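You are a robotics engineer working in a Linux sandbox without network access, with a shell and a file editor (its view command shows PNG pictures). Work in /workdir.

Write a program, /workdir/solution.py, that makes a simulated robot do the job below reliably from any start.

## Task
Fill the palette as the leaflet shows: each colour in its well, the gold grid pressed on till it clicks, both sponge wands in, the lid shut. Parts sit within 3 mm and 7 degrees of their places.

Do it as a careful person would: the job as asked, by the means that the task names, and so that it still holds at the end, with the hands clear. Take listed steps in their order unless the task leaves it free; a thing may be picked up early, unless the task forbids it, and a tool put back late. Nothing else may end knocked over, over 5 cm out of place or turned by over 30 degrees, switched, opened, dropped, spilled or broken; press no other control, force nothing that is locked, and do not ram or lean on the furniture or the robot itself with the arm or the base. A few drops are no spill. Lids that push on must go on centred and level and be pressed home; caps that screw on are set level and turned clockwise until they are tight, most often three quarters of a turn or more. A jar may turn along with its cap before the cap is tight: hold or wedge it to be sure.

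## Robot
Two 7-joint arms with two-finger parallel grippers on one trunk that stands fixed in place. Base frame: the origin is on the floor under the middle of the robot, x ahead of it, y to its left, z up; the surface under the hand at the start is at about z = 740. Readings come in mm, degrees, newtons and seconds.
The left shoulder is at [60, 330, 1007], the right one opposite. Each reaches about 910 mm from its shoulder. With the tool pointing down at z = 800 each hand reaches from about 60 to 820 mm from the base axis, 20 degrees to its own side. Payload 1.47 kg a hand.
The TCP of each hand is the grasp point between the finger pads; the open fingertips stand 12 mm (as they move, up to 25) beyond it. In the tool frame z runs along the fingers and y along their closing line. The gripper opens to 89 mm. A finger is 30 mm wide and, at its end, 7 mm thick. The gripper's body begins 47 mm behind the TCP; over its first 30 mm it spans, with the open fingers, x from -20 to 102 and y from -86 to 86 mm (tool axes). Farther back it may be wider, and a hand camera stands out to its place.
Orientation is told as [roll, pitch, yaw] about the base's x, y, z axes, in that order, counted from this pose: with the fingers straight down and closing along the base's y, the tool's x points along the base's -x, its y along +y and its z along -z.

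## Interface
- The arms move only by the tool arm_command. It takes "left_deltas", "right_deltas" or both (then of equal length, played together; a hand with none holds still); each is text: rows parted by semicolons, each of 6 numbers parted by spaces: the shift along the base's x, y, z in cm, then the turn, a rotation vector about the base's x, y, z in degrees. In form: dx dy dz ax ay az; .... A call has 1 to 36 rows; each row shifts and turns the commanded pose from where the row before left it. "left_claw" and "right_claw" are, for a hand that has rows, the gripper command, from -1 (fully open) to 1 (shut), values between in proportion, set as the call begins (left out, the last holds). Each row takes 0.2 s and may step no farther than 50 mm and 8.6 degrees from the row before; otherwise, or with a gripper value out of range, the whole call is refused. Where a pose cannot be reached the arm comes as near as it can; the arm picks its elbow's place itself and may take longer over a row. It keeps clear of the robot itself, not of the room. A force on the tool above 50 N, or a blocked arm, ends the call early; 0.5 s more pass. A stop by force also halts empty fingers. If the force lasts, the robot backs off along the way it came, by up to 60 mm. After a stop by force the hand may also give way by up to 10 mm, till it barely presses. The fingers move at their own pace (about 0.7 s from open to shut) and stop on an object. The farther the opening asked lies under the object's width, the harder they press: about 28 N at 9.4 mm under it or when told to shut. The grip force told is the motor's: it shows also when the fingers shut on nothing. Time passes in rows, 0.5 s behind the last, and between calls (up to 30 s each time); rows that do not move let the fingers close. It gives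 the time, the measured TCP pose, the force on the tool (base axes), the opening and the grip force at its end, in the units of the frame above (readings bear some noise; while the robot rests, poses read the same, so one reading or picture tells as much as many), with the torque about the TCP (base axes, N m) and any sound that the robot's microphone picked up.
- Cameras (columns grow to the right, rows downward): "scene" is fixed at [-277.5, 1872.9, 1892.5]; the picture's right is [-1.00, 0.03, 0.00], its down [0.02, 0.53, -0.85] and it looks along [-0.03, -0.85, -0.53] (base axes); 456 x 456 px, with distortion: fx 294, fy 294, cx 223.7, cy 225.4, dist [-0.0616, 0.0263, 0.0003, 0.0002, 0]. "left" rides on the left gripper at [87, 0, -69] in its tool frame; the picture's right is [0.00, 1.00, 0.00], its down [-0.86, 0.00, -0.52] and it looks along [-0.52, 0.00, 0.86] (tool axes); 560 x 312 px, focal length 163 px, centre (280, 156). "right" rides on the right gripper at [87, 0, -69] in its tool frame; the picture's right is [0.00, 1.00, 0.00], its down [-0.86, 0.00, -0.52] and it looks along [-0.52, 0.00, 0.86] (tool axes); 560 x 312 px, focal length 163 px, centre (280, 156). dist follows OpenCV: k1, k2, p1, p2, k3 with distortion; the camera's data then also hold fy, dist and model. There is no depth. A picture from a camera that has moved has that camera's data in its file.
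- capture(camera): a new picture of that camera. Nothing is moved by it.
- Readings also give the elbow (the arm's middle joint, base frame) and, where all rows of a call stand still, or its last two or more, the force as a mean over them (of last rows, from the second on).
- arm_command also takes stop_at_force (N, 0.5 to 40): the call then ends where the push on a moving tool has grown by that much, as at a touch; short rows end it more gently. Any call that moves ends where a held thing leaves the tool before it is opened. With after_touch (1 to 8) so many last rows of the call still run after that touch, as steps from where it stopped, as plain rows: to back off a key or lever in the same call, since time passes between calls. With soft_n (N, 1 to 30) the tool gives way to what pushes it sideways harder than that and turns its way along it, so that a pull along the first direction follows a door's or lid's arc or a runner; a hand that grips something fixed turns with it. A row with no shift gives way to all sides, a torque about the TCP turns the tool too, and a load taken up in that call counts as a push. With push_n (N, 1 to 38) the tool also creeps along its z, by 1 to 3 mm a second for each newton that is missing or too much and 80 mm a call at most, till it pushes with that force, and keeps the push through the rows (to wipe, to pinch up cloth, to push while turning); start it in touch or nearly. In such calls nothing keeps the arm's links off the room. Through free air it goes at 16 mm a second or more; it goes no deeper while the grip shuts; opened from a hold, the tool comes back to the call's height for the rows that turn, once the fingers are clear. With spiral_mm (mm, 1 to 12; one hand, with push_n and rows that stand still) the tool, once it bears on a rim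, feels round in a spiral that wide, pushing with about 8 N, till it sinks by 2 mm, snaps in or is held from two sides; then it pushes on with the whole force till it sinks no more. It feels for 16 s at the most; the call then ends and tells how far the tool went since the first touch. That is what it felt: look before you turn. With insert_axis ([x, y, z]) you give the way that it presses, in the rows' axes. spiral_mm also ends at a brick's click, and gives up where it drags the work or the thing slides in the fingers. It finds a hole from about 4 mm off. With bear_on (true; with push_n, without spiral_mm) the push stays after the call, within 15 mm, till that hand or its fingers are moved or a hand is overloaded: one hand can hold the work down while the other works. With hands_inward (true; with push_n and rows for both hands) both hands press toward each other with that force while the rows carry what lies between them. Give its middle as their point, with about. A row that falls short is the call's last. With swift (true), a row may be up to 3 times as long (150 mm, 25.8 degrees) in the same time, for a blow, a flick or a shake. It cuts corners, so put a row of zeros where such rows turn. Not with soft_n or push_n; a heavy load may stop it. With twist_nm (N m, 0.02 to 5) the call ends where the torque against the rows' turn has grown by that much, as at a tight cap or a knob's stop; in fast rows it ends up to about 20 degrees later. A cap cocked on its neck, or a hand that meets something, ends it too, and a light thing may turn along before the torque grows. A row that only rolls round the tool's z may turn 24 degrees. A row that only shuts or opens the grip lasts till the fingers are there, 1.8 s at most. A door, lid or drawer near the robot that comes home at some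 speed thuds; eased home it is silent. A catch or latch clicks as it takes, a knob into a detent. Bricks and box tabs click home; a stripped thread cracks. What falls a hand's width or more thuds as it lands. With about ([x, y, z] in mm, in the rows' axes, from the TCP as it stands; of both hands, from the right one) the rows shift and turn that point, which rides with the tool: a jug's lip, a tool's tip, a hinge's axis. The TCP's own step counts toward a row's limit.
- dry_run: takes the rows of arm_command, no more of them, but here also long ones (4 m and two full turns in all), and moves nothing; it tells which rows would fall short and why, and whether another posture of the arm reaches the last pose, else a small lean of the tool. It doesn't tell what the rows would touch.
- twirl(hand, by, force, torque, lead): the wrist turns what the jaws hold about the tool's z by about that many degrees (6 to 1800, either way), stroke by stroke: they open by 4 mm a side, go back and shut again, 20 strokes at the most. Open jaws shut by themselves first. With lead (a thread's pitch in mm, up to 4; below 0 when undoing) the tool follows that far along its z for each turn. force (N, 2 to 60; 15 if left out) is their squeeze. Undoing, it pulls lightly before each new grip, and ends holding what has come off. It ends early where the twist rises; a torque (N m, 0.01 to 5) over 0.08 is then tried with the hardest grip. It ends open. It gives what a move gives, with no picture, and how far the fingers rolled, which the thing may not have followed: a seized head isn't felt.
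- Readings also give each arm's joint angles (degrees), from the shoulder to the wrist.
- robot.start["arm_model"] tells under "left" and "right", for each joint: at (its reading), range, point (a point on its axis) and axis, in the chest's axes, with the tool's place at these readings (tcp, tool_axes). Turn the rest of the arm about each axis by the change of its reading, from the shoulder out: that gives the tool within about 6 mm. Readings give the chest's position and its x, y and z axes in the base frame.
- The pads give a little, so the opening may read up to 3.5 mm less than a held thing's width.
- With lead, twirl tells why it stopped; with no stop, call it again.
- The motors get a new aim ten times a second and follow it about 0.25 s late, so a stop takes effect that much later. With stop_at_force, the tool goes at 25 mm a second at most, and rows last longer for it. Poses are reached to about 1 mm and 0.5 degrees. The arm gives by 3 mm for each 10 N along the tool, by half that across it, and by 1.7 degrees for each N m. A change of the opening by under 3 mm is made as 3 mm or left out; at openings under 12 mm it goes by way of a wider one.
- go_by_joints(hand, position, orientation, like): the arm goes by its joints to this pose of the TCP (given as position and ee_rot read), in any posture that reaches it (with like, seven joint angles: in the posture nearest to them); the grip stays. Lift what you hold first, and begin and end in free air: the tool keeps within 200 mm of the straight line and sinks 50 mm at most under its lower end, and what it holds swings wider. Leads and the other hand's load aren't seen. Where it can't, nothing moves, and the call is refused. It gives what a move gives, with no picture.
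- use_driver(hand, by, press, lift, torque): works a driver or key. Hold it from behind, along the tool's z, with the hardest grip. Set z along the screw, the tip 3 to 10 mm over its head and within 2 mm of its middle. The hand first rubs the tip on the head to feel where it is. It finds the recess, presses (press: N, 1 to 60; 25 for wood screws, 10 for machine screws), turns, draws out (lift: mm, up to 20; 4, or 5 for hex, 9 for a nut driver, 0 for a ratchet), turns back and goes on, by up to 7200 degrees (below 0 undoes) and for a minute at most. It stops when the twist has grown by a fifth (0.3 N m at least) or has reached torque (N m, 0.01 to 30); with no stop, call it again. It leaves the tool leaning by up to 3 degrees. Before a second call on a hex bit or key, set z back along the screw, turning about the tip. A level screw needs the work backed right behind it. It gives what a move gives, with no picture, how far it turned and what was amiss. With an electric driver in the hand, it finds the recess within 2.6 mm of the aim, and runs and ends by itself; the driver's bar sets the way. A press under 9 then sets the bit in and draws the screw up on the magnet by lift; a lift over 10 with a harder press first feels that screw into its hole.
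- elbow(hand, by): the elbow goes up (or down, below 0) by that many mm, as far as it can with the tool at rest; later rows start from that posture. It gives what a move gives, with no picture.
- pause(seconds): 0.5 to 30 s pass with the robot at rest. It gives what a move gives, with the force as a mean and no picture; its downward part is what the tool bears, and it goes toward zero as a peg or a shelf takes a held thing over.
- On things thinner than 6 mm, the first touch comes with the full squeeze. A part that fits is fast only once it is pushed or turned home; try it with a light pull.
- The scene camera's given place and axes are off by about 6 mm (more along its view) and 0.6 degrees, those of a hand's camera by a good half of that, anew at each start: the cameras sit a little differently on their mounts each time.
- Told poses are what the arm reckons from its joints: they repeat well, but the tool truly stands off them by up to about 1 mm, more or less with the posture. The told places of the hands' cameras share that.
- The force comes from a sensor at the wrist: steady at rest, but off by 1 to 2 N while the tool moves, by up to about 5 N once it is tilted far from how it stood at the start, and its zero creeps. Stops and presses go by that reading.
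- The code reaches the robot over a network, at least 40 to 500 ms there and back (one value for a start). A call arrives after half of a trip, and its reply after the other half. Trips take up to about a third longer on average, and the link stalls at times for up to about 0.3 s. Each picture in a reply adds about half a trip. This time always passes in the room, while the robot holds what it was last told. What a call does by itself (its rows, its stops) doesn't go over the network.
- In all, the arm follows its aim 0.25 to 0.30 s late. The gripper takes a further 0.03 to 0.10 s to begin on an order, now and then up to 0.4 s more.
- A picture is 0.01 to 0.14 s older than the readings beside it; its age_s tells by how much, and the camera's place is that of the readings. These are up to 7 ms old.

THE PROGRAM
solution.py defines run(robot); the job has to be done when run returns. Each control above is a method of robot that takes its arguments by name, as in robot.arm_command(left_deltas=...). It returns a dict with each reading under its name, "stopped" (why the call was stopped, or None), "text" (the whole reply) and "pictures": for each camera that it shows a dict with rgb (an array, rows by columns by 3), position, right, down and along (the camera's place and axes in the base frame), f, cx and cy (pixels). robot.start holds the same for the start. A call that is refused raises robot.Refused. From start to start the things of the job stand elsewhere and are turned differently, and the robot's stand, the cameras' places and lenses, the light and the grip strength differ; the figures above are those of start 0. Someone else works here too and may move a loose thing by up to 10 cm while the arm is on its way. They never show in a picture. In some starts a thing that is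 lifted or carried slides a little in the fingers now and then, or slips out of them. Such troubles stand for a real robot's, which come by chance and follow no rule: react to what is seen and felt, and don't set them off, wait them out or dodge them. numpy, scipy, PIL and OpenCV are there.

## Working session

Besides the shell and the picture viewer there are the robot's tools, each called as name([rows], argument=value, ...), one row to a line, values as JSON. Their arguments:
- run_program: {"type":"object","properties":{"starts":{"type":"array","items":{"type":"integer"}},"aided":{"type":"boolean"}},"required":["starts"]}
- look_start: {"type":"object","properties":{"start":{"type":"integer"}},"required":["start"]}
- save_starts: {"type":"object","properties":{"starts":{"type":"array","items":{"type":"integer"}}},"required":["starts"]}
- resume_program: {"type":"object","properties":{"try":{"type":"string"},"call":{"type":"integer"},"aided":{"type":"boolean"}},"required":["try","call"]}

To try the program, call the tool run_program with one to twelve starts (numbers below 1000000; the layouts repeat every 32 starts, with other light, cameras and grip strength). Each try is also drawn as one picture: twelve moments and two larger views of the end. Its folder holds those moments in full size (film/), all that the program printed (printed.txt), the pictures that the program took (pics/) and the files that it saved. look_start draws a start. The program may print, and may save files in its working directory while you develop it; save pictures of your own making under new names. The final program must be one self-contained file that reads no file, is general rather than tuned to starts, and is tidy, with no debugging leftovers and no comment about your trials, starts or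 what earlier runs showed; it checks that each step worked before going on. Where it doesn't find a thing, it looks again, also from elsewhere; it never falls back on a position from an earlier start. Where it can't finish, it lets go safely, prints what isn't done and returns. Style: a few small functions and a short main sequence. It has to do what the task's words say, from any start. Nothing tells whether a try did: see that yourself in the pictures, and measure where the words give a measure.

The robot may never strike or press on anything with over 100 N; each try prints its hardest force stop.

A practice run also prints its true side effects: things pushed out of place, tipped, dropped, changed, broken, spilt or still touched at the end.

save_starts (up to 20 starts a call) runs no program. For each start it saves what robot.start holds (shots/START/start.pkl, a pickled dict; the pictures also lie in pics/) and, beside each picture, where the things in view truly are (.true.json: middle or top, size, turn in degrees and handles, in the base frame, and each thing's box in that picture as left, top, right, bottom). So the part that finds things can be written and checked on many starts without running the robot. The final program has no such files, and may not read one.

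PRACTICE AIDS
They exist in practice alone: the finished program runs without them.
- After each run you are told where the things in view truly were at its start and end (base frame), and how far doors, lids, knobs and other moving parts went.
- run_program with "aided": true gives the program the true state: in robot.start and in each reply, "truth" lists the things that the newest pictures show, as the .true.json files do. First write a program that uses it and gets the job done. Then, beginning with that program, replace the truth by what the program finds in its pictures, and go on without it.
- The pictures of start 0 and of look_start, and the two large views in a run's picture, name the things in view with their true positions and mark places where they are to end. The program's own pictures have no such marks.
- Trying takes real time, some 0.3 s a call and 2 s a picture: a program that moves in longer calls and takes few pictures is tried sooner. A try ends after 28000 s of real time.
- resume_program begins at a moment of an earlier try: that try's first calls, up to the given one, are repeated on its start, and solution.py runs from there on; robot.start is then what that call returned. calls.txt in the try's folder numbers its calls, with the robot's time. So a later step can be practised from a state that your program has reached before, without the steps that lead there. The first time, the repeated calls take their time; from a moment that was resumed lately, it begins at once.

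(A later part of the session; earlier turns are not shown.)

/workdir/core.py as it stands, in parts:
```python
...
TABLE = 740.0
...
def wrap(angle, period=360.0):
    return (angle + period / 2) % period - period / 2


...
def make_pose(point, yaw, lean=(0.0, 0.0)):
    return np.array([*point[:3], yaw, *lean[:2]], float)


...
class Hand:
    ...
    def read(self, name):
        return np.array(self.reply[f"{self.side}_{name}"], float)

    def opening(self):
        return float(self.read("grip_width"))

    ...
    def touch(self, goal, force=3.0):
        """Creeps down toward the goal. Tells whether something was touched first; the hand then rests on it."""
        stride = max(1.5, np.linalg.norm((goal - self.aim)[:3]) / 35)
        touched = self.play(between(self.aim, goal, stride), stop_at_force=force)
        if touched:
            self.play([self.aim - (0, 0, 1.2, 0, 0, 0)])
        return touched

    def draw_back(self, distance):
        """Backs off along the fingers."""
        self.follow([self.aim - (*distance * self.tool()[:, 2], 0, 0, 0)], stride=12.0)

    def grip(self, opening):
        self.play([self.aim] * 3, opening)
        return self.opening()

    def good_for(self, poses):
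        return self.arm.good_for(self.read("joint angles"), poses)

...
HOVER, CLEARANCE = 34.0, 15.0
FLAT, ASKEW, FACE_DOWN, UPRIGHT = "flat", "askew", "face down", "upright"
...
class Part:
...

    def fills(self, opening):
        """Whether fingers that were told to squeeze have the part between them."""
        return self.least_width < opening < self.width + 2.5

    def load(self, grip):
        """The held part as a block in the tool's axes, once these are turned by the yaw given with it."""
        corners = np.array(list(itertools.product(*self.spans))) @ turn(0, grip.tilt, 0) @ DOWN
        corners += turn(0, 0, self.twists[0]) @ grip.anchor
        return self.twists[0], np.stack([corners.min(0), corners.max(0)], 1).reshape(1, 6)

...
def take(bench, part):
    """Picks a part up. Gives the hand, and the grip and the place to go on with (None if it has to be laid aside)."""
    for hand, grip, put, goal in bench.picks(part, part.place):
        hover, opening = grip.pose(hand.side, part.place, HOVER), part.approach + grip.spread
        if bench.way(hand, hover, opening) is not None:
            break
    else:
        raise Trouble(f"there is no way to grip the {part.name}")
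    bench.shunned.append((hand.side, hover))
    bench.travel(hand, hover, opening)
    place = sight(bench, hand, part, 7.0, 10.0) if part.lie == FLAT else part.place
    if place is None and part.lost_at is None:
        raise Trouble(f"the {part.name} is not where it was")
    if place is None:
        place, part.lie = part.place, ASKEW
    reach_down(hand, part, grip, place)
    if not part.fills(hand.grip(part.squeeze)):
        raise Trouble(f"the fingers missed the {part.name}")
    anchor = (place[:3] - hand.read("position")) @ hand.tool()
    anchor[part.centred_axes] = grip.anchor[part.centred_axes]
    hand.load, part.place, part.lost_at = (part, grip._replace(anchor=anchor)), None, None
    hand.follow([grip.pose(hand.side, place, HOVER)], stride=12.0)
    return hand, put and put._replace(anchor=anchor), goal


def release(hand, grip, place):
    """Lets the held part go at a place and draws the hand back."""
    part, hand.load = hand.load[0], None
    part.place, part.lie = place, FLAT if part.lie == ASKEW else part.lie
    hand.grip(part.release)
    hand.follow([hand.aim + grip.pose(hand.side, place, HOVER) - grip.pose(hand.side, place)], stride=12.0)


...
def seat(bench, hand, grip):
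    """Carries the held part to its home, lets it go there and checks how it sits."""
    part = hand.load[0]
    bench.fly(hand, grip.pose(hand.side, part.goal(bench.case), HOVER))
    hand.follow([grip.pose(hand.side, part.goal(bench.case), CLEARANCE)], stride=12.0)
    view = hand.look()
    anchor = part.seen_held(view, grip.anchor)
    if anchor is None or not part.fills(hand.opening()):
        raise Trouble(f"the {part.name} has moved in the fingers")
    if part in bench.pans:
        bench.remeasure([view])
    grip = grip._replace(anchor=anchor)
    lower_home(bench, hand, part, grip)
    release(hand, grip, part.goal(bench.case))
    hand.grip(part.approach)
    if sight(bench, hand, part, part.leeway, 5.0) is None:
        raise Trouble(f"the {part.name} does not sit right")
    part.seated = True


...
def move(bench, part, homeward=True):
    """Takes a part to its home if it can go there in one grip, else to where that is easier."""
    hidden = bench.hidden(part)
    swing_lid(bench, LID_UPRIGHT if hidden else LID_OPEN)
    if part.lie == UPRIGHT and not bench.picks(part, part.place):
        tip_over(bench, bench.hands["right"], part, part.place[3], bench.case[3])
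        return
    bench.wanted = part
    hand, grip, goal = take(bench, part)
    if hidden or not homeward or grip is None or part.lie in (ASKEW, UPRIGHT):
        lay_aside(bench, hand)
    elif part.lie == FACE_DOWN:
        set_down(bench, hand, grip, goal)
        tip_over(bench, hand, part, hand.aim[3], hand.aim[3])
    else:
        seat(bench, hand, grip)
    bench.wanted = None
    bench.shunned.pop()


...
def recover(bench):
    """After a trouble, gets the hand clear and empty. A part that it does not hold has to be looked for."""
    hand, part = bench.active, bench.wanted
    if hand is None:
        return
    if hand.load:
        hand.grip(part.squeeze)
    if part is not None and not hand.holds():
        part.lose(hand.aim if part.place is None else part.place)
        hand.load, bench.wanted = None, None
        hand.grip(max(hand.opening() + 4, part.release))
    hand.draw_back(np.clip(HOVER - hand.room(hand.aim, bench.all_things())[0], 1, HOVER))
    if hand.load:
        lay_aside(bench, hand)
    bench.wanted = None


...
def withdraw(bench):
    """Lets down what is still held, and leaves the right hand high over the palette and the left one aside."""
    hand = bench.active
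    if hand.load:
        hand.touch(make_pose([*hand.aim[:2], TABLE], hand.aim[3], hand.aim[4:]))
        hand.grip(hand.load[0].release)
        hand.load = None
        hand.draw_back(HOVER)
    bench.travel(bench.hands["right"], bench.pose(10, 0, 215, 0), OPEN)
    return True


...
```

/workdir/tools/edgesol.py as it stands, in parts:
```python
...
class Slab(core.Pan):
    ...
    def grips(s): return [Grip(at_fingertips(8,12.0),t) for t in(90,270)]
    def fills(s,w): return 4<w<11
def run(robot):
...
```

run_program(starts=[3026,3027,3029,3030,3031,3032], aided=true)

```text
start 3026: the program ran to its end; ended at 782 s after 320 calls; force stops 0; side effects: pan cream is still touched; picture: runs/049_start3026/film.png
truly, at the start (base frame, mm): cream colour pan middle [521.0, -256.0, 744.0], turned -43.0 degrees; yellow colour pan middle [443.0, -307.0, 744.0], turned 84.0 degrees; orange colour pan middle [458.0, -387.0, 744.0], turned 144.0 degrees; pink colour pan middle [410.0, 120.0, 744.0], turned 15.0 degrees; red colour pan middle [705.0, -71.0, 744.0], turned 14.0 degrees; brown colour pan middle [330.0, -16.0, 744.0], turned 87.0 degrees; green colour pan middle [390.0, -365.0, 744.0], turned 103.0 degrees; blue colour pan middle [345.0, -99.0, 744.0], turned -114.0 degrees; purple colour pan middle [481.0, 78.0, 744.0], turned -160.0 degrees; sponge wand middle [603.0, -314.0, 755.0], turned -157.0 degrees; sponge wand middle [644.0, -296.0, 755.0], turned -157.0 degrees; gold grid middle [613.0, 159.0, 744.0], turned 55.0 degrees; applicator rest middle [623.0, -305.0, 748.0], turned -67.0 degrees; palette lid middle [631.0, -70.0, 839.0], turned to 112.0 degrees (shut 0.0, open 112.0); palette case middle [522.0, -70.0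, 754.0], turned -90.0 degrees; balm stick middle [346.0, 300.0, 771.0], turned -84.0 degrees
truly, at the end (base frame, mm): cream colour pan middle [338.0, 486.0, 999.0], turned -10.0 degrees; yellow colour pan middle [443.0, -307.0, 744.0], turned 84.0 degrees; orange colour pan middle [458.0, -387.0, 744.0], turned 144.0 degrees; pink colour pan middle [410.0, 120.0, 744.0], turned 15.0 degrees; red colour pan middle [509.0, -191.0, 744.0], turned 0.0 degrees; brown colour pan middle [330.0, -16.0, 744.0], turned 87.0 degrees; green colour pan middle [390.0, -365.0, 744.0], turned 103.0 degrees; blue colour pan middle [345.0, -99.0, 744.0], turned -114.0 degrees; purple colour pan middle [481.0, 78.0, 744.0], turned -160.0 degrees; sponge wand middle [603.0, -314.0, 755.0], turned -157.0 degrees; sponge wand middle [644.0, -296.0, 755.0], turned -157.0 degrees; gold grid middle [613.0, 159.0, 744.0], turned 55.0 degrees; palette lid middle [631.0, -70.0, 839.0], turned to 111.8 degrees (shut 0.0, open 112.0); palette case middle [522.0, -70.0, 754.0], turned -90.0 degrees; balm stick middle [346.0, 300.0, 771.0], turned -84.0 degrees; gift tray middle [476.0, 460.0, 758.0], turned -90.0 degrees
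truly, parts that move: palette lid turns from 0 (shut) to 112 (open) degrees: 112 at the start, 81 to 112 on the way, 111.8 at the end
[0] CHOSEN {np.int64(0), np.int64(1), np.int64(5)} 0
[79] MODE hinge cream pan [ 407. -215.  768.  -90.]
[93] STAGED cream pan [566. -91. 780. 225.] rel 31 -20
[93] staged
[159] the fingers missed the cream pan
[180] the fingers missed the cream pan
[196] the fingers missed the cream pan
[214] the fingers missed the cream pan
[231] the fingers missed the cream pan
[251] the fingers missed the cream pan
[267] the fingers missed the cream pan
[284] the fingers missed the cream pan
[300] the fingers missed the cream pan
[318] the fingers missed the cream pan
[318] Not done, as a step failed again and again: the cream pan is not in, the yellow pan is not in, the orange pan is not in, the pink pan is not in, the red pan is not in, the brown pan is not in, the green pan is not in, the blue pan is not in, the purple pan is not in, the gold grid is not in, the inner wand is not in, the outer wand is not in, the lid is not shut.

start 3027: the program ran to its end; ended at 887 s after 385 calls; force stops 0; side effects: none; picture: runs/049_start3027/film.png
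truly, at the start (base frame, mm): cream colour pan middle [636.0, -192.0, 744.0], turned -51.0 degrees; yellow colour pan middle [491.0, -218.0, 744.0], turned 81.0 degrees; orange colour pan middle [385.0, -305.0, 744.0], turned 35.0 degrees; pink colour pan middle [357.0, 16.0, 744.0], turned 151.0 degrees; red colour pan middle [363.0, -78.0, 744.0], turned -38.0 degrees; brown colour pan middle [401.0, 146.0, 744.0], turned -167.0 degrees; green colour pan middle [362.0, -247.0, 744.0], turned 89.0 degrees; blue colour pan middle [689.0, 52.0, 744.0], turned 92.0 degrees; purple colour pan middle [411.0, 200.0, 744.0], turned -163.0 degrees; sponge wand middle [590.0, -272.0, 755.0], turned 154.0 degrees; sponge wand middle [630.0, -291.0, 755.0], turned 154.0 degrees; gold grid middle [621.0, 169.0, 744.0], turned 32.0 degrees; applicator rest middle [610.0, -281.0, 748.0], turned -116.0 degrees; palette lid middle [631.0, -70.0, 839.0], turned to 112.0 degrees (shut 0.0, open 112.0); palette case middle [522.0, -70.0, 754.0], turned -90.0 degrees; balm stick middle [346.0, 300.0, 771.0], turned -84.0 degrees
truly, at the end (base frame, mm): cream colour pan middle [575.0, -32.0, 752.0], turned 180.0 degrees; yellow colour pan middle [491.0, -218.0, 744.0], turned 81.0 degrees; orange colour pan middle [574.0, -108.0, 752.0], turned 90.0 degrees; brown colour pan middle [537.0, -107.0, 752.0], turned 180.0 degrees; blue colour pan middle [689.0, 52.0, 744.0], turned 92.0 degrees; purple colour pan middle [499.0, -108.0, 752.0], turned 90.0 degrees; sponge wand middle [590.0, -272.0, 755.0], turned 154.0 degrees; sponge wand middle [630.0, -291.0, 755.0], turned 154.0 degrees; gold grid middle [621.0, 169.0, 744.0], turned 32.0 degrees; palette lid middle [632.0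, -70.0, 839.0], turned to 112.0 degrees (shut 0.0, open 112.0); palette case middle [523.0, -70.0, 754.0], turned -90.0 degrees; applicator rest middle [610.0, -281.0, 748.0], turned -116.0 degrees; balm stick middle [346.0, 300.0, 771.0], turned -84.0 degrees; leaflet middle [810.0, -206.0, 873.0], turned -99.0 degrees; gift tray middle [476.0, 460.0, 758.0], turned -90.0 degrees; cream jar middle [411.0, 300.0, 760.0], turned -84.0 degrees
truly, parts that move: palette lid turns from 0 (shut) to 112 (open) degrees: 112 at the start, 112 to 112 on the way, 112 at the end
[0] CHOSEN {np.int64(8), np.int64(0), np.int64(5)} 2
[57] MODE faces cream pan [ 360. -166.  768.  -90.]
[71] STAGED cream pan [511. -98. 780.  57.] rel -25 -28
[71] staged
[209] MODE hinge brown pan [361.  98. 768.   0.]
[218] the right hand was stopped in row 10 (right hand): the held thing left the tool
[295] MODE bench purple pan [337.  98. 768.  -0.]
[295] staged

start 3029: the program ran to its end; ended at 1150 s after 504 calls; force stops 0; side effects: none; picture: runs/049_start3029/film.png
truly, at the start (base frame, mm): cream colour pan middle [342.0, -16.0, 744.0], turned -98.0 degrees; yellow colour pan middle [441.0, -221.0, 744.0], turned 10.0 degrees; orange colour pan middle [711.0, -120.0, 744.0], turned -4.0 degrees; pink colour pan middle [363.0, -86.0, 744.0], turned 99.0 degrees; red colour pan middle [413.0, -346.0, 744.0], turned -153.0 degrees; brown colour pan middle [680.0, 46.0, 744.0], turned -43.0 degrees; green colour pan middle [367.0, -296.0, 744.0], turned -5.0 degrees; blue colour pan middle [526.0, -251.0, 744.0], turned 0.0 degrees; purple colour pan middle [657.0, -83.0, 744.0], turned 20.0 degrees; sponge wand middle [593.0, -264.0, 755.0], turned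 -162.0 degrees; sponge wand middle [635.0, -250.0, 755.0], turned -162.0 degrees; gold grid middle [669.0, 177.0, 744.0], turned 91.0 degrees; palette lid middle [631.0, -70.0, 839.0], turned to 112.0 degrees (shut 0.0, open 112.0); palette case middle [522.0, -70.0, 754.0], turned -90.0 degrees; applicator rest middle [613.0, -257.0, 748.0], turned -72.0 degrees; serum bottle middle [476.0, 300.0, 778.0], turned -84.0 degrees
truly, at the end (base frame, mm): yellow colour pan middle [573.0, -70.0, 752.0], turned 180.0 degrees; orange colour pan middle [573.0, -109.0, 752.0], turned 90.0 degrees; red colour pan middle [413.0, -346.0, 744.0], turned -153.0 degrees; brown colour pan middle [535.0, -109.0, 752.0], turned -90.0 degrees; blue colour pan middle [526.0, -251.0, 744.0], turned 0.0 degrees; purple colour pan middle [389.0, -142.0, 744.0], turned 0.0 degrees; sponge wand middle [593.0, -264.0, 755.0], turned -162.0 degrees; sponge wand middle [635.0, -250.0, 755.0], turned -162.0 degrees; gold grid middle [669.0, 177.0, 744.0], turned 91.0 degrees; palette lid middle [631.0, -71.0, 839.0], turned to 112.0 degrees (shut 0.0, open 112.0); palette case middle [522.0, -70.0, 754.0], turned -90.0 degrees; applicator rest middle [613.0, -257.0, 748.0], turned -72.0 degrees; balm stick middle [346.0, 300.0, 771.0], turned -84.0 degrees; gift tray middle [476.0, 460.0, 758.0], turned -90.0 degrees; cream jar middle [411.0, 300.0, 760.0], turned -84.0 degrees; leaflet middle [851.0, -114.0, 873.0], turned -91.0 degrees
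truly, parts that move: palette lid turns from 0 (shut) to 112 (open) degrees: 112 at the start, 80.8 to 112 on the way, 112 at the end
[0] CHOSEN {np.int64(1), np.int64(2), np.int64(5)} 2
[85] MODE hinge yellow pan [ 440. -221.  768.  -80.]
[96] STAGED yellow pan [571. -77. 780.  71.] rel 37 -7
[96] staged
[142] the yellow pan is not to be found
[262] MODE sides orange pan [ 382. -214.  768.  -90.]
[276] STAGED orange pan [456. -20. 788. 356.] rel -78 50
[276] staged
[402] MODE sides brown pan [406.  73. 768. 450.]
[415] STAGED brown pan [557. -19. 780. 347.] rel 23 52
[415] staged

start 3030: the program ran to its end; ended at 1138 s after 486 calls; force stops 0; side effects: none; picture: runs/049_start3030/film.png
truly, at the start (base frame, mm): cream colour pan middle [413.0, -315.0, 744.0], turned 46.0 degrees; yellow colour pan middle [542.0, -348.0, 744.0], turned 134.0 degrees; orange colour pan middle [689.0, -299.0, 744.0], turned -53.0 degrees; pink colour pan middle [463.0, 114.0, 744.0], turned 15.0 degrees; red colour pan middle [379.0, -246.0, 744.0], turned 74.0 degrees; brown colour pan middle [312.0, 233.0, 744.0], turned -128.0 degrees; green colour pan middle [359.0, 79.0, 744.0], turned 168.0 degrees; blue colour pan middle [445.0, 65.0, 744.0], turned 87.0 degrees; purple colour pan middle [558.0, 216.0, 744.0], turned -124.0 degrees; sponge wand middle [642.0, -186.0, 755.0], turned 156.0 degrees; sponge wand middle [682.0, -204.0, 755.0], turned 156.0 degrees; gold grid middle [599.0, 98.0, 744.0], turned 95.0 degrees; palette lid middle [631.0, -70.0, 839.0], turned to 112.0 degrees (shut 0.0, open 112.0); palette case middle [522.0, -70.0, 754.0], turned -90.0 degrees; balm stick middle [346.0, 300.0, 771.0], turned -84.0 degrees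; applicator rest middle [661.0, -194.0, 748.0], turned -114.0 degrees
truly, at the end (base frame, mm): cream colour pan middle [575.0, -33.0, 752.0], turned 90.0 degrees; yellow colour pan middle [575.0, -71.0, 752.0], turned 180.0 degrees; orange colour pan middle [574.0, -109.0, 752.0], turned 0.0 degrees; pink colour pan middle [463.0, 114.0, 744.0], turned 15.0 degrees; red colour pan middle [379.0, -246.0, 744.0], turned 74.0 degrees; blue colour pan middle [498.0, -70.0, 752.0], turned 90.0 degrees; purple colour pan middle [558.0, 216.0, 744.0], turned -124.0 degrees; sponge wand middle [642.0, -186.0, 755.0], turned 156.0 degrees; sponge wand middle [682.0, -204.0, 755.0], turned 156.0 degrees; gold grid middle [599.0, 98.0, 744.0], turned 95.0 degrees; palette lid middle [632.0, -71.0, 839.0], turned to 112.0 degrees (shut 0.0, open 112.0); palette case middle [523.0, -71.0, 754.0], turned -90.0 degrees; applicator rest middle [661.0, -194.0, 748.0], turned -114.0 degrees; balm stick middle [346.0, 300.0, 771.0], turned -84.0 degrees; gift tray middle [476.0, 460.0, 758.0], turned -90.0 degrees; leaflet middle [844.0, -131.0, 873.0], turned -85.0 degrees
truly, parts that move: palette lid turns from 0 (shut) to 112 (open) degrees: 112 at the start, 112 to 112 on the way, 112 at the end
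[0] CHOSEN {np.int64(1), np.int64(2), np.int64(7)} 0
[76] MODE bench yellow pan [ 456. -262.  768.  -90.]
[76] staged
[199] MODE hinge orange pan [ 504. -214.  768.  -90.]
[213] STAGED orange pan [ 567. -100.  780.  229.] rel 31 -30
[213] staged
[277] the fingers missed the orange pan
[295] the fingers missed the orange pan
[314] the fingers missed the orange pan
[360] MODE hinge blue pan [360. -23. 768. -90.]
[374] STAGED blue pan [570. -24. 780. 261.] rel 34 46
[374] staged
[454] the blue pan is not where it was

start 3031: the program ran to its end; ended at 1128 s after 514 calls; force stops 0; side effects: none; picture: runs/049_start3031/film.png
truly, at the start (base frame, mm): cream colour pan middle [425.0, 76.0, 744.0], turned 49.0 degrees; yellow colour pan middle [439.0, -21.0, 744.0], turned -113.0 degrees; orange colour pan middle [408.0, -246.0, 744.0], turned -61.0 degrees; pink colour pan middle [543.0, -243.0, 744.0], turned -62.0 degrees; red colour pan middle [580.0, -300.0, 744.0], turned 18.0 degrees; brown colour pan middle [713.0, -6.0, 744.0], turned -2.0 degrees; green colour pan middle [777.0, -256.0, 744.0], turned -135.0 degrees; blue colour pan middle [488.0, -80.0, 744.0], turned -46.0 degrees; purple colour pan middle [461.0, -181.0, 744.0], turned 57.0 degrees; sponge wand middle [663.0, -331.0, 755.0], turned -175.0 degrees; sponge wand middle [707.0, -327.0, 755.0], turned -175.0 degrees; gold grid middle [576.0, 70.0, 744.0], turned 87.0 degrees; balm stick middle [446.0, 250.0, 771.0], turned -84.0 degrees; cream jar middle [511.0, 250.0, 760.0], turned -84.0 degrees; serum bottle middle [576.0, 250.0, 778.0], turned -84.0 degrees; soap carton middle [646.0, 250.0, 765.0], turned -84.0 degrees
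truly, at the end (base frame, mm): cream colour pan middle [674.0, -82.0, 752.0], turned 180.0 degrees; orange colour pan middle [674.0, -158.0, 752.0], turned -90.0 degrees; pink colour pan middle [543.0, -243.0, 744.0], turned -62.0 degrees; red colour pan middle [636.0, -119.0, 752.0], turned 0.0 degrees; brown colour pan middle [713.0, -6.0, 744.0], turned -2.0 degrees; green colour pan middle [777.0, -256.0, 744.0], turned -135.0 degrees; blue colour pan middle [488.0, -80.0, 744.0], turned -46.0 degrees; sponge wand middle [663.0, -331.0, 755.0], turned -175.0 degrees; sponge wand middle [707.0, -327.0, 755.0], turned -175.0 degrees; gold grid middle [576.0, 70.0, 744.0], turned 87.0 degrees; palette lid middle [731.0, -120.0, 839.0], turned to 112.0 degrees (shut 0.0, open 112.0); palette case middle [622.0, -119.0, 754.0], turned -90.0 degrees; leaflet middle [915.0, -123.0, 873.0], turned -88.0 degrees; applicator rest middle [684.0, -329.0, 748.0], turned -85.0 degrees; balm stick middle [446.0, 250.0, 771.0], turned -84.0 degrees; gift tray middle [576.0, 410.0, 758.0], turned -90.0 degrees
truly, parts that move: palette lid turns from 0 (shut) to 112 (open) degrees: 112 at the start, 112 to 112 on the way, 112 at the end
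[0] CHOSEN {np.int64(0), np.int64(2), np.int64(4)} 2
[39] MODE sides cream pan [426.  75. 768. 139.]
[51] STAGED cream pan [ 589. -133.  780.  301.] rel -47 -14
[51] staged
[154] MODE sides orange pan [ 409. -247.  768.  -62.]
[168] STAGED orange pan [ 580. -158.  780.    9.] rel -57 -39
[168] staged
[281] MODE hinge red pan [ 460. -264.  768.  -90.]
[295] STAGED red pan [ 681. -118.  780.  276.] rel 45 2
[295] staged
[358] the fingers missed the red pan
[376] the fingers missed the red pan
[397] the fingers missed the red pan
[423] there is no way to grip the red pan
[444] the fingers missed the red pan
[469] there is no way to grip the red pan

start 3032: the program ran to its end; ended at 1198 s after 508 calls; force stops 0; side effects: none; picture: runs/049_start3032/film.png
truly, at the start (base frame, mm): cream colour pan middle [687.0, 16.0, 744.0], turned -27.0 degrees; yellow colour pan middle [406.0, 98.0, 744.0], turned 91.0 degrees; orange colour pan middle [664.0, -157.0, 744.0], turned -150.0 degrees; pink colour pan middle [370.0, -89.0, 744.0], turned 104.0 degrees; red colour pan middle [401.0, 33.0, 744.0], turned 162.0 degrees; brown colour pan middle [394.0, 155.0, 744.0], turned -117.0 degrees; green colour pan middle [562.0, -267.0, 744.0], turned 175.0 degrees; blue colour pan middle [679.0, 131.0, 744.0], turned -120.0 degrees; purple colour pan middle [440.0, 239.0, 744.0], turned 42.0 degrees; sponge wand middle [450.0, -272.0, 755.0], turned 141.0 degrees; sponge wand middle [484.0, -300.0, 755.0], turned 141.0 degrees; gold grid middle [563.0, 159.0, 744.0], turned 6.0 degrees; palette lid middle [631.0, -70.0, 839.0], turned to 112.0 degrees (shut 0.0, open 112.0); serum bottle middle [476.0, 300.0, 778.0], turned -84.0 degrees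; palette case middle [522.0, -70.0, 754.0], turned -90.0 degrees; cream jar middle [411.0, 300.0, 760.0], turned -84.0 degrees
truly, at the end (base frame, mm): cream colour pan middle [574.0, -32.0, 752.0], turned -90.0 degrees; yellow colour pan middle [574.0, -69.0, 752.0], turned 90.0 degrees; orange colour pan middle [574.0, -108.0, 752.0], turned -90.0 degrees; red colour pan middle [536.0, -69.0, 752.0], turned 0.0 degrees; brown colour pan middle [394.0, 155.0, 744.0], turned -117.0 degrees; green colour pan middle [562.0, -267.0, 744.0], turned 175.0 degrees; blue colour pan middle [679.0, 131.0, 744.0], turned -120.0 degrees; purple colour pan middle [440.0, 239.0, 744.0], turned 42.0 degrees; sponge wand middle [450.0, -272.0, 755.0], turned 141.0 degrees; sponge wand middle [484.0, -300.0, 755.0], turned 141.0 degrees; gold grid middle [563.0, 159.0, 744.0], turned 6.0 degrees; palette lid middle [631.0, -70.0, 839.0], turned to 112.0 degrees (shut 0.0, open 112.0); palette case middle [522.0, -70.0, 754.0], turned -90.0 degrees; balm stick middle [346.0, 300.0, 771.0], turned -84.0 degrees; applicator rest middle [467.0, -285.0, 748.0], turned -129.0 degrees; leaflet middle [838.0, -105.0, 873.0], turned -88.0 degrees
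truly, parts that move: palette lid turns from 0 (shut) to 112 (open) degrees: 112 at the start, 80.9 to 112 on the way, 112 at the end
[0] CHOSEN {np.int64(0), np.int64(1), np.int64(4)} 2
[72] MODE hinge sides cream pan [509.  49. 768. 270.]
[85] STAGED cream pan [ 566. -102.  780.  170.] rel 31 -31
[85] staged
[203] MODE hinge yellow pan [ 359. -167.  768.  -90.]
[217] STAGED yellow pan [564. -91. 780. 273.] rel 29 -20
[217] staged
[286] the fingers missed the yellow pan
[305] the fingers missed the yellow pan
[323] the fingers missed the yellow pan
[340] the fingers missed the yellow pan
[407] MODE sides red pan [402.  32. 768. -19.]
[420] STAGED red pan [511. -63. 780. 218.] rel -25 8
[420] staged
```

```bash
cd /workdir && cp candidate_v8.py solution.py; grep -v "^# [<>] \(sight\|release\|seen\|remeasure\)" runs/049_start3026/trace.txt | awk '/PRINT staged/{p=1} p' | grep -E "^#|claw|saf" | grep -v "claw=-1.0" | cut -c1-175 | sed -n '1,200p' | grep -v "^# < recover\|^# > look_for\|^# > recover" | awk 'NR>12' | head -90
```

```text
159 arm r 3 claw=0.55 389.1 [570.0,-77.1,778.0] [-0.1,0.2,-11.9] F[0.2,-0.6,0.6] w 38.5   | J[21,33,6,104,-4,43,-139]
# PRINT the fingers missed the cream pan
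160 arm r 3 claw=0.04 390.6 [570.0,-77.1,778.1] [0.0,0.2,-11.9] F[0.1,-0.6,0.5] w 42.2   | J[21,33,6,104,-4,43,-139]
# < look_for None cream pan@[576.7, -79.1, 760.0, 48.0] askew cpu 7.2
# > take . cream pan@[576.7, -79.1, 760.0, 48.0]
174 arm l 17 claw=-0.03 428.8 [569.4,-78.1,813.2] [-0.1,0.2,-11.8] F[0.4,0.0,0.1] w 45.9   | J[26,47,18,76,-15,59,-145]
176 arm l 12 saf=4.0 433.1 [570.6,-78.1,777.9] [-0.1,0.1,-11.8] F[0.3,-0.2,0.5] w 45.9   | J[27,50,17,77,-16,56,-145]
180 arm l 3 claw=0.55 437.8 [569.8,-78.3,776.8] [0.4,0.2,-11.8] F[0.1,0.0,0.6] w 38.1   | J[27,50,17,76,-16,56,-144]
# PRINT the fingers missed the cream pan
181 arm l 3 claw=0.05 439.3 [569.8,-78.3,776.8] [0.4,0.2,-11.8] F[0.3,0.0,0.1] w 42.2   | J[27,50,17,76,-16,56,-144]
# < look_for None cream pan@[576.7, -80.1, 760.0, 48.0] askew cpu 7.1
# > take . cream pan@[576.7, -80.1, 760.0, 48.0]
191 arm l 35 claw=-0.03 469.6 [569.7,-82.7,889.8] [-0.2,-0.3,17.9] F[0.0,-0.2,0.4] w 45.9   | J[28,42,17,71,-12,68,-117]
192 arm l 3 claw=-0.03 470.9 [569.7,-82.7,812.6] [-0.1,0.1,17.9] F[0.1,-0.1,0.0] w 45.9   | J[29,47,14,75,-12,59,-117]
194 arm l 12 saf=4.0 475.2 [569.6,-82.6,777.7] [-0.1,0.1,17.9] F[0.1,-0.1,0.4] w 45.9   | J[29,50,14,76,-13,55,-116]
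196 arm l 3 claw=0.55 477.7 [569.7,-82.6,778.0] [-0.1,0.1,17.9] F[0.3,-0.2,0.8] w 38.1   | J[29,50,14,76,-13,55,-116]
# PRINT the fingers missed the cream pan
197 arm l 3 claw=0.05 479.2 [569.7,-82.7,778.0] [-0.1,0.1,17.9] F[0.1,-0.1,0.3] w 41.4   | J[29,50,14,76,-13,55,-116]
# < look_for None cream pan@[576.7, -81.1, 760.0, 48.0] askew cpu 7.0
# > take . cream pan@[576.7, -81.1, 760.0, 48.0]
208 arm r 13 claw=-0.03 509.9 [569.8,-80.7,813.2] [-0.3,-0.1,8.0] F[0.3,-0.5,0.7] w 45.5   | J[13,30,15,104,-10,48,-155]
210 arm r 12 saf=4.0 514.2 [570.5,-81.3,778.1] [0.2,-0.2,7.8] F[0.3,-0.7,0.8] w 45.5   | J[13,34,14,105,-12,43,-154]
214 arm r 3 claw=0.55 518.8 [570.3,-82.5,778.1] [0.3,0.3,8.3] F[0.3,-0.7,0.8] w 39.2   | J[12,34,15,104,-11,44,-155]
# PRINT the fingers missed the cream pan
215 arm r 3 claw=0.03 520.3 [570.3,-82.5,778.1] [0.3,0.3,8.3] F[0.3,-0.6,0.7] w 42.9   | J[12,34,15,104,-11,44,-155]
# < look_for None cream pan@[576.7, -82.1, 760.0, 48.0] askew cpu 6.8
# > take . cream pan@[576.7, -82.1, 760.0, 48.0]
226 arm r 2 claw=-0.03 551.3 [570.6,-81.5,814.2] [-0.2,0.0,-11.9] F[0.3,-0.7,0.5] w 46.2   | J[12,30,16,104,-11,48,-135]
228 arm r 12 saf=4.0 555.6 [570.0,-81.6,777.4] [-0.2,0.1,-11.9] F[0.4,-0.7,0.7] w 46.2   | J[13,34,15,104,-12,44,-134]
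231 arm r 3 claw=0.55 559.2 [570.0,-80.5,777.8] [0.3,0.1,-11.9] F[0.4,-0.9,0.7] w 38.5   | J[12,34,15,104,-12,43,-134]
# PRINT the fingers missed the cream pan
232 arm r 3 claw=0.04 560.7 [570.0,-80.5,777.8] [0.3,0.1,-11.9] F[0.3,-0.8,0.6] w 42.9   | J[12,34,15,104,-12,43,-134]
# < look_for None cream pan@[576.7, -82.1, 760.0, 48.0] askew cpu 6.9
# > take . cream pan@[576.7, -82.1, 760.0, 48.0]
245 arm l 17 claw=-0.03 599.1 [570.4,-81.2,813.1] [0.2,0.0,-12.2] F[0.3,-0.1,0.5] w 45.9   | J[21,49,27,75,-23,61,-141]
247 arm l 12 saf=4.0 603.5 [570.6,-81.1,777.7] [0.2,0.0,-12.1] F[0.2,-0.4,0.1] w 45.9   | J[21,52,26,76,-24,58,-140]
251 arm l 3 claw=0.55 608.2 [569.6,-80.2,778.1] [0.2,0.0,-12.1] F[0.3,-0.2,0.6] w 38.1   | J[21,52,26,76,-24,58,-140]
# PRINT the fingers missed the cream pan
252 arm l 3 claw=0.05 609.6 [569.7,-80.3,777.3] [0.2,0.0,-12.1] F[0.0,-0.3,0.1] w 41.4   | J[21,52,26,76,-24,57,-140]
# < look_for None cream pan@[576.7, -82.1, 760.0, 48.0] askew cpu 6.7
# > take . cream pan@[576.7, -82.1, 760.0, 48.0]
262 arm l 35 claw=-0.03 639.6 [569.8,-85.2,890.0] [-0.1,-0.2,18.0] F[0.3,-0.1,0.3] w 45.9   | J[24,44,24,70,-18,70,-114]
263 arm l 3 claw=-0.03 640.9 [569.2,-84.5,813.0] [0.2,0.0,18.1] F[0.2,-0.4,0.0] w 45.9   | J[24,49,23,74,-20,61,-112]
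265 arm l 12 saf=4.0 645.2 [570.0,-84.7,777.6] [0.1,0.0,18.1] F[0.3,-0.3,0.2] w 45.9   | J[24,52,22,75,-21,57,-112]
267 arm l 3 claw=0.55 647.7 [570.0,-84.8,777.9] [0.1,0.0,18.1] F[0.3,-0.1,0.8] w 38.1   | J[24,52,22,75,-21,57,-112]
# PRINT the fingers missed the cream pan
268 arm l 3 claw=0.05 649.2 [570.1,-84.7,777.9] [0.1,0.0,18.1] F[0.3,-0.1,0.2] w 41.4   | J[24,52,22,75,-21,57,-112]
# < look_for None cream pan@[575.7, -83.1, 760.0, 48.0] askew cpu 6.4
# > take . cream pan@[575.7, -83.1, 760.0, 48.0]
279 arm r 13 claw=-0.03 679.1 [569.1,-85.5,813.9] [0.2,0.1,7.9] F[0.4,-0.4,0.8] w 45.9   | J[14,29,13,104,-8,47,-157]
281 arm r 12 saf=4.0 683.4 [569.0,-85.3,778.4] [0.2,0.1,7.8] F[0.6,-0.5,0.5] w 45.9   | J[14,33,13,105,-10,43,-156]
284 arm r 3 claw=0.55 687.0 [569.2,-83.2,777.5] [-0.4,-0.3,8.3] F[0.5,-0.3,0.4] w 39.2   | J[15,33,12,105,-11,43,-155]
# PRINT the fingers missed the cream pan
285 arm r 3 claw=0.03 688.9 [569.1,-83.2,777.5] [-0.4,-0.3,8.4] F[0.6,-0.4,0.2] w 42.9   | J[15,33,12,105,-11,43,-155]
# < look_for None cream pan@[576.7, -83.1, 760.0, 48.0] askew cpu 6.3
# > take . cream pan@[576.7, -83.1, 760.0, 48.0]
296 arm r 2 claw=-0.03 721.6 [570.1,-82.3,813.7] [0.2,-0.1,-12.0] F[0.5,-0.4,0.3] w 45.9   | J[13,30,14,104,-10,47,-136]
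298 arm r 12 saf=4.0 725.9 [570.2,-81.4,777.3] [0.2,-0.1,-12.1] F[0.6,-0.4,0.5] w 45.9   | J[14,34,14,105,-11,43,-135]
300 arm r 3 claw=0.55 728.4 [570.2,-81.3,777.7] [0.3,-0.1,-12.1] F[0.5,-0.4,0.5] w 38.1   | J[14,34,14,105,-11,43,-135]
# PRINT the fingers missed the cream pan
301 arm r 3 claw=0.05 729.9 [570.2,-81.3,777.7] [0.3,-0.1,-12.1] F[0.5,-0.4,0.5] w 41.4   | J[14,34,14,105,-11,43,-135]
# < look_for None cream pan@[576.7, -83.1, 760.0, 48.0] askew cpu 5.5
# > take . cream pan@[576.7, -83.1, 760.0, 48.0]
314 arm l 17 claw=-0.03 766.6 [570.6,-81.7,813.7] [0.2,0.1,-11.9] F[0.3,-0.5,0.1] w 45.9   | J[21,49,27,74,-23,62,-141]
316 arm l 12 saf=4.0 771.0 [569.8,-81.7,777.0] [0.2,0.1,-11.9] F[0.1,-0.2,0.4] w 45.9   | J[22,52,26,75,-24,58,-140]
318 arm l 3 claw=0.55 773.5 [569.8,-82.0,777.4] [-0.1,0.0,-11.9] F[0.4,-0.2,0.4] w 38.1   | J[21,52,26,76,-24,57,-140]
# PRINT the fingers missed the cream pan
# PRINT Not done, as a step failed again and again: the cream pan is not in, the yellow pan is not in, the orange pan is not in, the pink pan is not in, the red pan is not in,
```

```bash
cd /workdir && for r in 3030 3031 3032; do echo == $r; grep -B1 -E "PRINT (the fingers missed|there is no way)|< look_for" runs/049_start$r/trace.txt | grep -E "look_for None|claw=0.55|no way" | cut -c1-130; done
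```

```text
== 3030
# < look_for None yellow pan@[456.1, -257.1, 768.0, 270.0] upright cpu 27.9
# < look_for None yellow pan@[361.1, -150.8, 748.0, 0.0] flat cpu 6.6
# < look_for None orange pan@[570.3, -102.5, 779.0, 225.0] upright cpu 24.3
# < look_for None orange pan@[577.3, -96.5, 762.0, 48.0] askew cpu 6.6
277 arm r 3 claw=0.55 636.1 [571.8,-93.9,784.3] [-0.4,-0.5,-11.8] F[0.3,-0.1,1.7] w 19.6 STOP 3 (right hand): the held thing left 
# < look_for None orange pan@[578.3, -105.5, 762.0, 54.0] askew cpu 6.6
295 arm l 3 claw=0.55 685.1 [573.3,-102.9,783.1] [0.0,-0.4,-15.7] F[0.9,3.0,8.1] w 18.8   | J[27,54,21,70,-20,59,-146]
# < look_for None orange pan@[576.3, -108.5, 762.0, 78.0] askew cpu 6.6
314 arm l 3 claw=0.55 729.9 [577.7,-108.0,782.1] [-0.1,0.0,7.7] F[0.1,2.1,6.5] w 20.0   | J[30,55,17,66,-16,60,-125]
# < look_for None orange pan@[574.3, -110.5, 760.0, 0.0] askew cpu 5.3
# < look_for None blue pan@[569.4, -22.7, 784.0, 260.0] upright cpu 19.6
# < look_for None blue pan@[578.4, 10.3, 756.0, 30.0] askew cpu 6.1
# < look_for None blue pan@[391.1, -20.5, 748.0, 12.0] flat cpu 6.4
== 3031
# < look_for None cream pan@[590.6, -127.6, 777.5, 300.0] upright cpu 27.7
# < look_for None cream pan@[459.1, 67.1, 748.0, 0.0] flat cpu 6.7
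# < look_for None orange pan@[578.6, -156.9, 780.0, 5.0] upright cpu 25.1
# < look_for None orange pan@[461.3, -245.0, 748.0, 0.0] flat cpu 6.6
# < look_for None red pan@[676.8, -117.4, 777.5, 275.0] upright cpu 20.9
# < look_for None red pan@[675.8, -105.4, 760.0, 12.0] askew cpu 5.5
358 arm r 3 claw=0.55 816.3 [677.0,-106.1,781.3] [0.0,-0.3,-8.3] F[-0.2,-0.7,1.8] w 19.7 STOP 2 (right hand): the held thing left 
# < look_for None red pan@[675.8, -106.4, 762.0, 84.0] askew cpu 5.1
376 arm r 3 claw=0.55 856.4 [675.7,-105.7,782.2] [0.0,-0.3,-5.5] F[-2.2,0.9,9.1] w 21.1   | J[5,51,22,76,-20,57,-144]
# < look_for None red pan@[675.8, -111.4, 760.0, 84.0] askew cpu 5.1
397 arm l 3 claw=0.55 905.9 [670.1,-110.8,785.5] [0.4,35.1,174.2] F[1.4,0.1,0.9] w 19.9   | J[26,55,18,76,-64,32,77]
# < look_for None red pan@[684.1, -114.9, 748.0, -5.8] flat cpu 1.2
# PRINT there is no way to grip the red pan
# < look_for None red pan@[676.1, -115.9, 760.0, 0.0] askew cpu 6.2
444 arm l 3 claw=0.55 1001.2 [670.6,-116.1,785.3] [0.3,-35.0,-0.2] F[1.5,-0.2,-0.3] w 19.9   | J[27,58,20,71,-66,40,-98]
# < look_for None red pan@[682.1, -119.6, 748.0, -0.2] flat cpu 1.2
# PRINT there is no way to grip the red pan
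# < look_for None red pan@[675.1, -119.6, 758.0, 0.0] askew cpu 6.6
== 3032
# < look_for None cream pan@[566.4, -103.2, 777.5, 165.0] upright cpu 29.7
# < look_for None cream pan@[377.9, -166.6, 748.0, 0.0] flat cpu 6.6
# < look_for None yellow pan@[563.6, -90.1, 778.5, 275.0] upright cpu 30.2
# < look_for None yellow pan@[565.6, -72.1, 762.0, 0.0] askew cpu 6.6
286 arm l 3 claw=0.55 691.3 [561.2,-76.8,784.4] [-0.2,0.0,39.8] F[0.2,0.1,4.6] w 18.4   | J[27,48,17,80,-16,54,-93]
# < look_for None yellow pan@[574.6, -75.1, 762.0, 12.0] askew cpu 6.2
305 arm l 3 claw=0.55 734.8 [574.8,-76.1,782.4] [-0.1,0.3,12.1] F[0.8,0.1,3.6] w 19.6   | J[23,51,22,76,-20,57,-119]
# < look_for None yellow pan@[573.6, -74.1, 764.0, 12.0] askew cpu 5.6
323 arm r 3 claw=0.55 774.8 [573.8,-74.5,782.0] [-0.3,0.4,12.0] F[0.6,-1.4,0.2] w 20.3   | J[17,34,11,102,-9,45,-160]
# < look_for None yellow pan@[574.6, -70.1, 764.0, 6.0] askew cpu 5.6
340 arm r 3 claw=0.55 815.6 [568.2,-73.3,782.0] [-0.5,0.0,-14.1] F[-0.6,-1.0,0.1] w 19.9 STOP 3 (right hand): the held thing left 
# < look_for None yellow pan@[574.6, -70.1, 760.0, 0.0] askew cpu 5.3
# < look_for None red pan@[516.4, -60.0, 780.0, 220.0] upright cpu 23.7
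# < look_for None red pan@[377.5, -0.8, 748.0, 0.0] flat cpu 7.0
```

```bash
cd /workdir && python - <<'EOF'
def sub(f,a,b,n=1):
    s=open(f).read(); assert s.count(a)==n,(f,a,s.count(a)); open(f,'w').write(s.replace(a,b))
f='src/p4_parts.py'
sub(f,'''    def fills(self, opening):
        """Whether fingers that were told to squeeze have the part between them."""
        return self.least_width < opening < self.width + 2.5
''','''    def fills(self, opening, grip):
        """Whether fingers that were told to squeeze have the part between them, if only by its corners."""
        skew = np.radians(abs(wrap(grip.twist - self.twists[0], 90)))
        return self.least_width < opening < self.width * (np.cos(skew) + np.sin(skew)) + 2.5
''')
f='src/p3_move.py'
sub(f,'''    def good_for(self, poses):
''','''    def let_go(self, part):
        self.load = None
        self.grip(max(self.opening() + 3.5, part.release))

    def good_for(self, poses):
''')
f='src/p6_steps.py'
sub(f,'part.fills(hand.grip(part.squeeze))','part.fills(hand.grip(part.squeeze), grip)')
sub(f,'part.fills(hand.opening())','part.fills(hand.opening(), grip)')
sub(f,'''    part, hand.load = hand.load[0], None
    part.place, part.lie = place, FLAT if part.lie == ASKEW else part.lie
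    hand.grip(part.release)
''','''    part = hand.load[0]
    part.place, part.lie = place, FLAT if part.lie == ASKEW else part.lie
    hand.let_go(part)
''')
sub(f,'''        hand.load, bench.wanted = None, None
        hand.grip(max(hand.opening() + 4, part.release))
''','''        bench.wanted = None
        hand.let_go(part)
''')
sub(f,'''        hand.touch(make_pose([*hand.aim[:2], TABLE], hand.aim[3], hand.aim[4:]))
        hand.grip(hand.load[0].release)
        hand.load = None
        hand.draw_back(HOVER)
''','''        hand.touch(make_pose([*hand.aim[:2], TABLE], hand.aim[3], hand.aim[4:]))
    if bench.wanted:
        hand.let_go(bench.wanted)
        bench.wanted = None
        hand.draw_back(HOVER)
''')
EOF
python tools/dv.py; awk 'length>120' core.py; sed -i 's/def fills(s,w): return/def fills(s,w,g): return/' tools/edgesol.py; grep -n "let_go" -B3 -A3 core.py | sed -n 1,70p
```

```text
770-        self.play([self.aim] * 3, opening)
771-        return self.opening()
772-
773:    def let_go(self, part):
774-        self.load = None
775-        self.grip(max(self.opening() + 3.5, part.release))
776-
--
1380-    """Lets the held part go at a place and draws the hand back."""
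1381-    part = hand.load[0]
1382-    part.place, part.lie = place, FLAT if part.lie == ASKEW else part.lie
1383:    hand.let_go(part)
1384-    hand.follow([hand.aim + grip.pose(hand.side, place, HOVER) - grip.pose(hand.side, place)], stride=12.0)
1385-
1386-
--
1645-    if part is not None and not hand.holds():
1646-        part.lose(hand.aim if part.place is None else part.place)
1647-        bench.wanted = None
1648:        hand.let_go(part)
1649-    hand.draw_back(np.clip(HOVER - hand.room(hand.aim, bench.all_things())[0], 1, HOVER))
1650-    if hand.load:
1651-        lay_aside(bench, hand)
--
1674-    if hand.load:
1675-        hand.touch(make_pose([*hand.aim[:2], TABLE], hand.aim[3], hand.aim[4:]))
1676-    if bench.wanted:
1677:        hand.let_go(bench.wanted)
1678-        bench.wanted = None
1679-        hand.draw_back(HOVER)
1680-    bench.travel(bench.hands["right"], bench.pose(10, 0, 215, 0), OPEN)
```

```bash
cd /workdir && cp tools/edgesol.py solution.py
```

```text
(no output)
```

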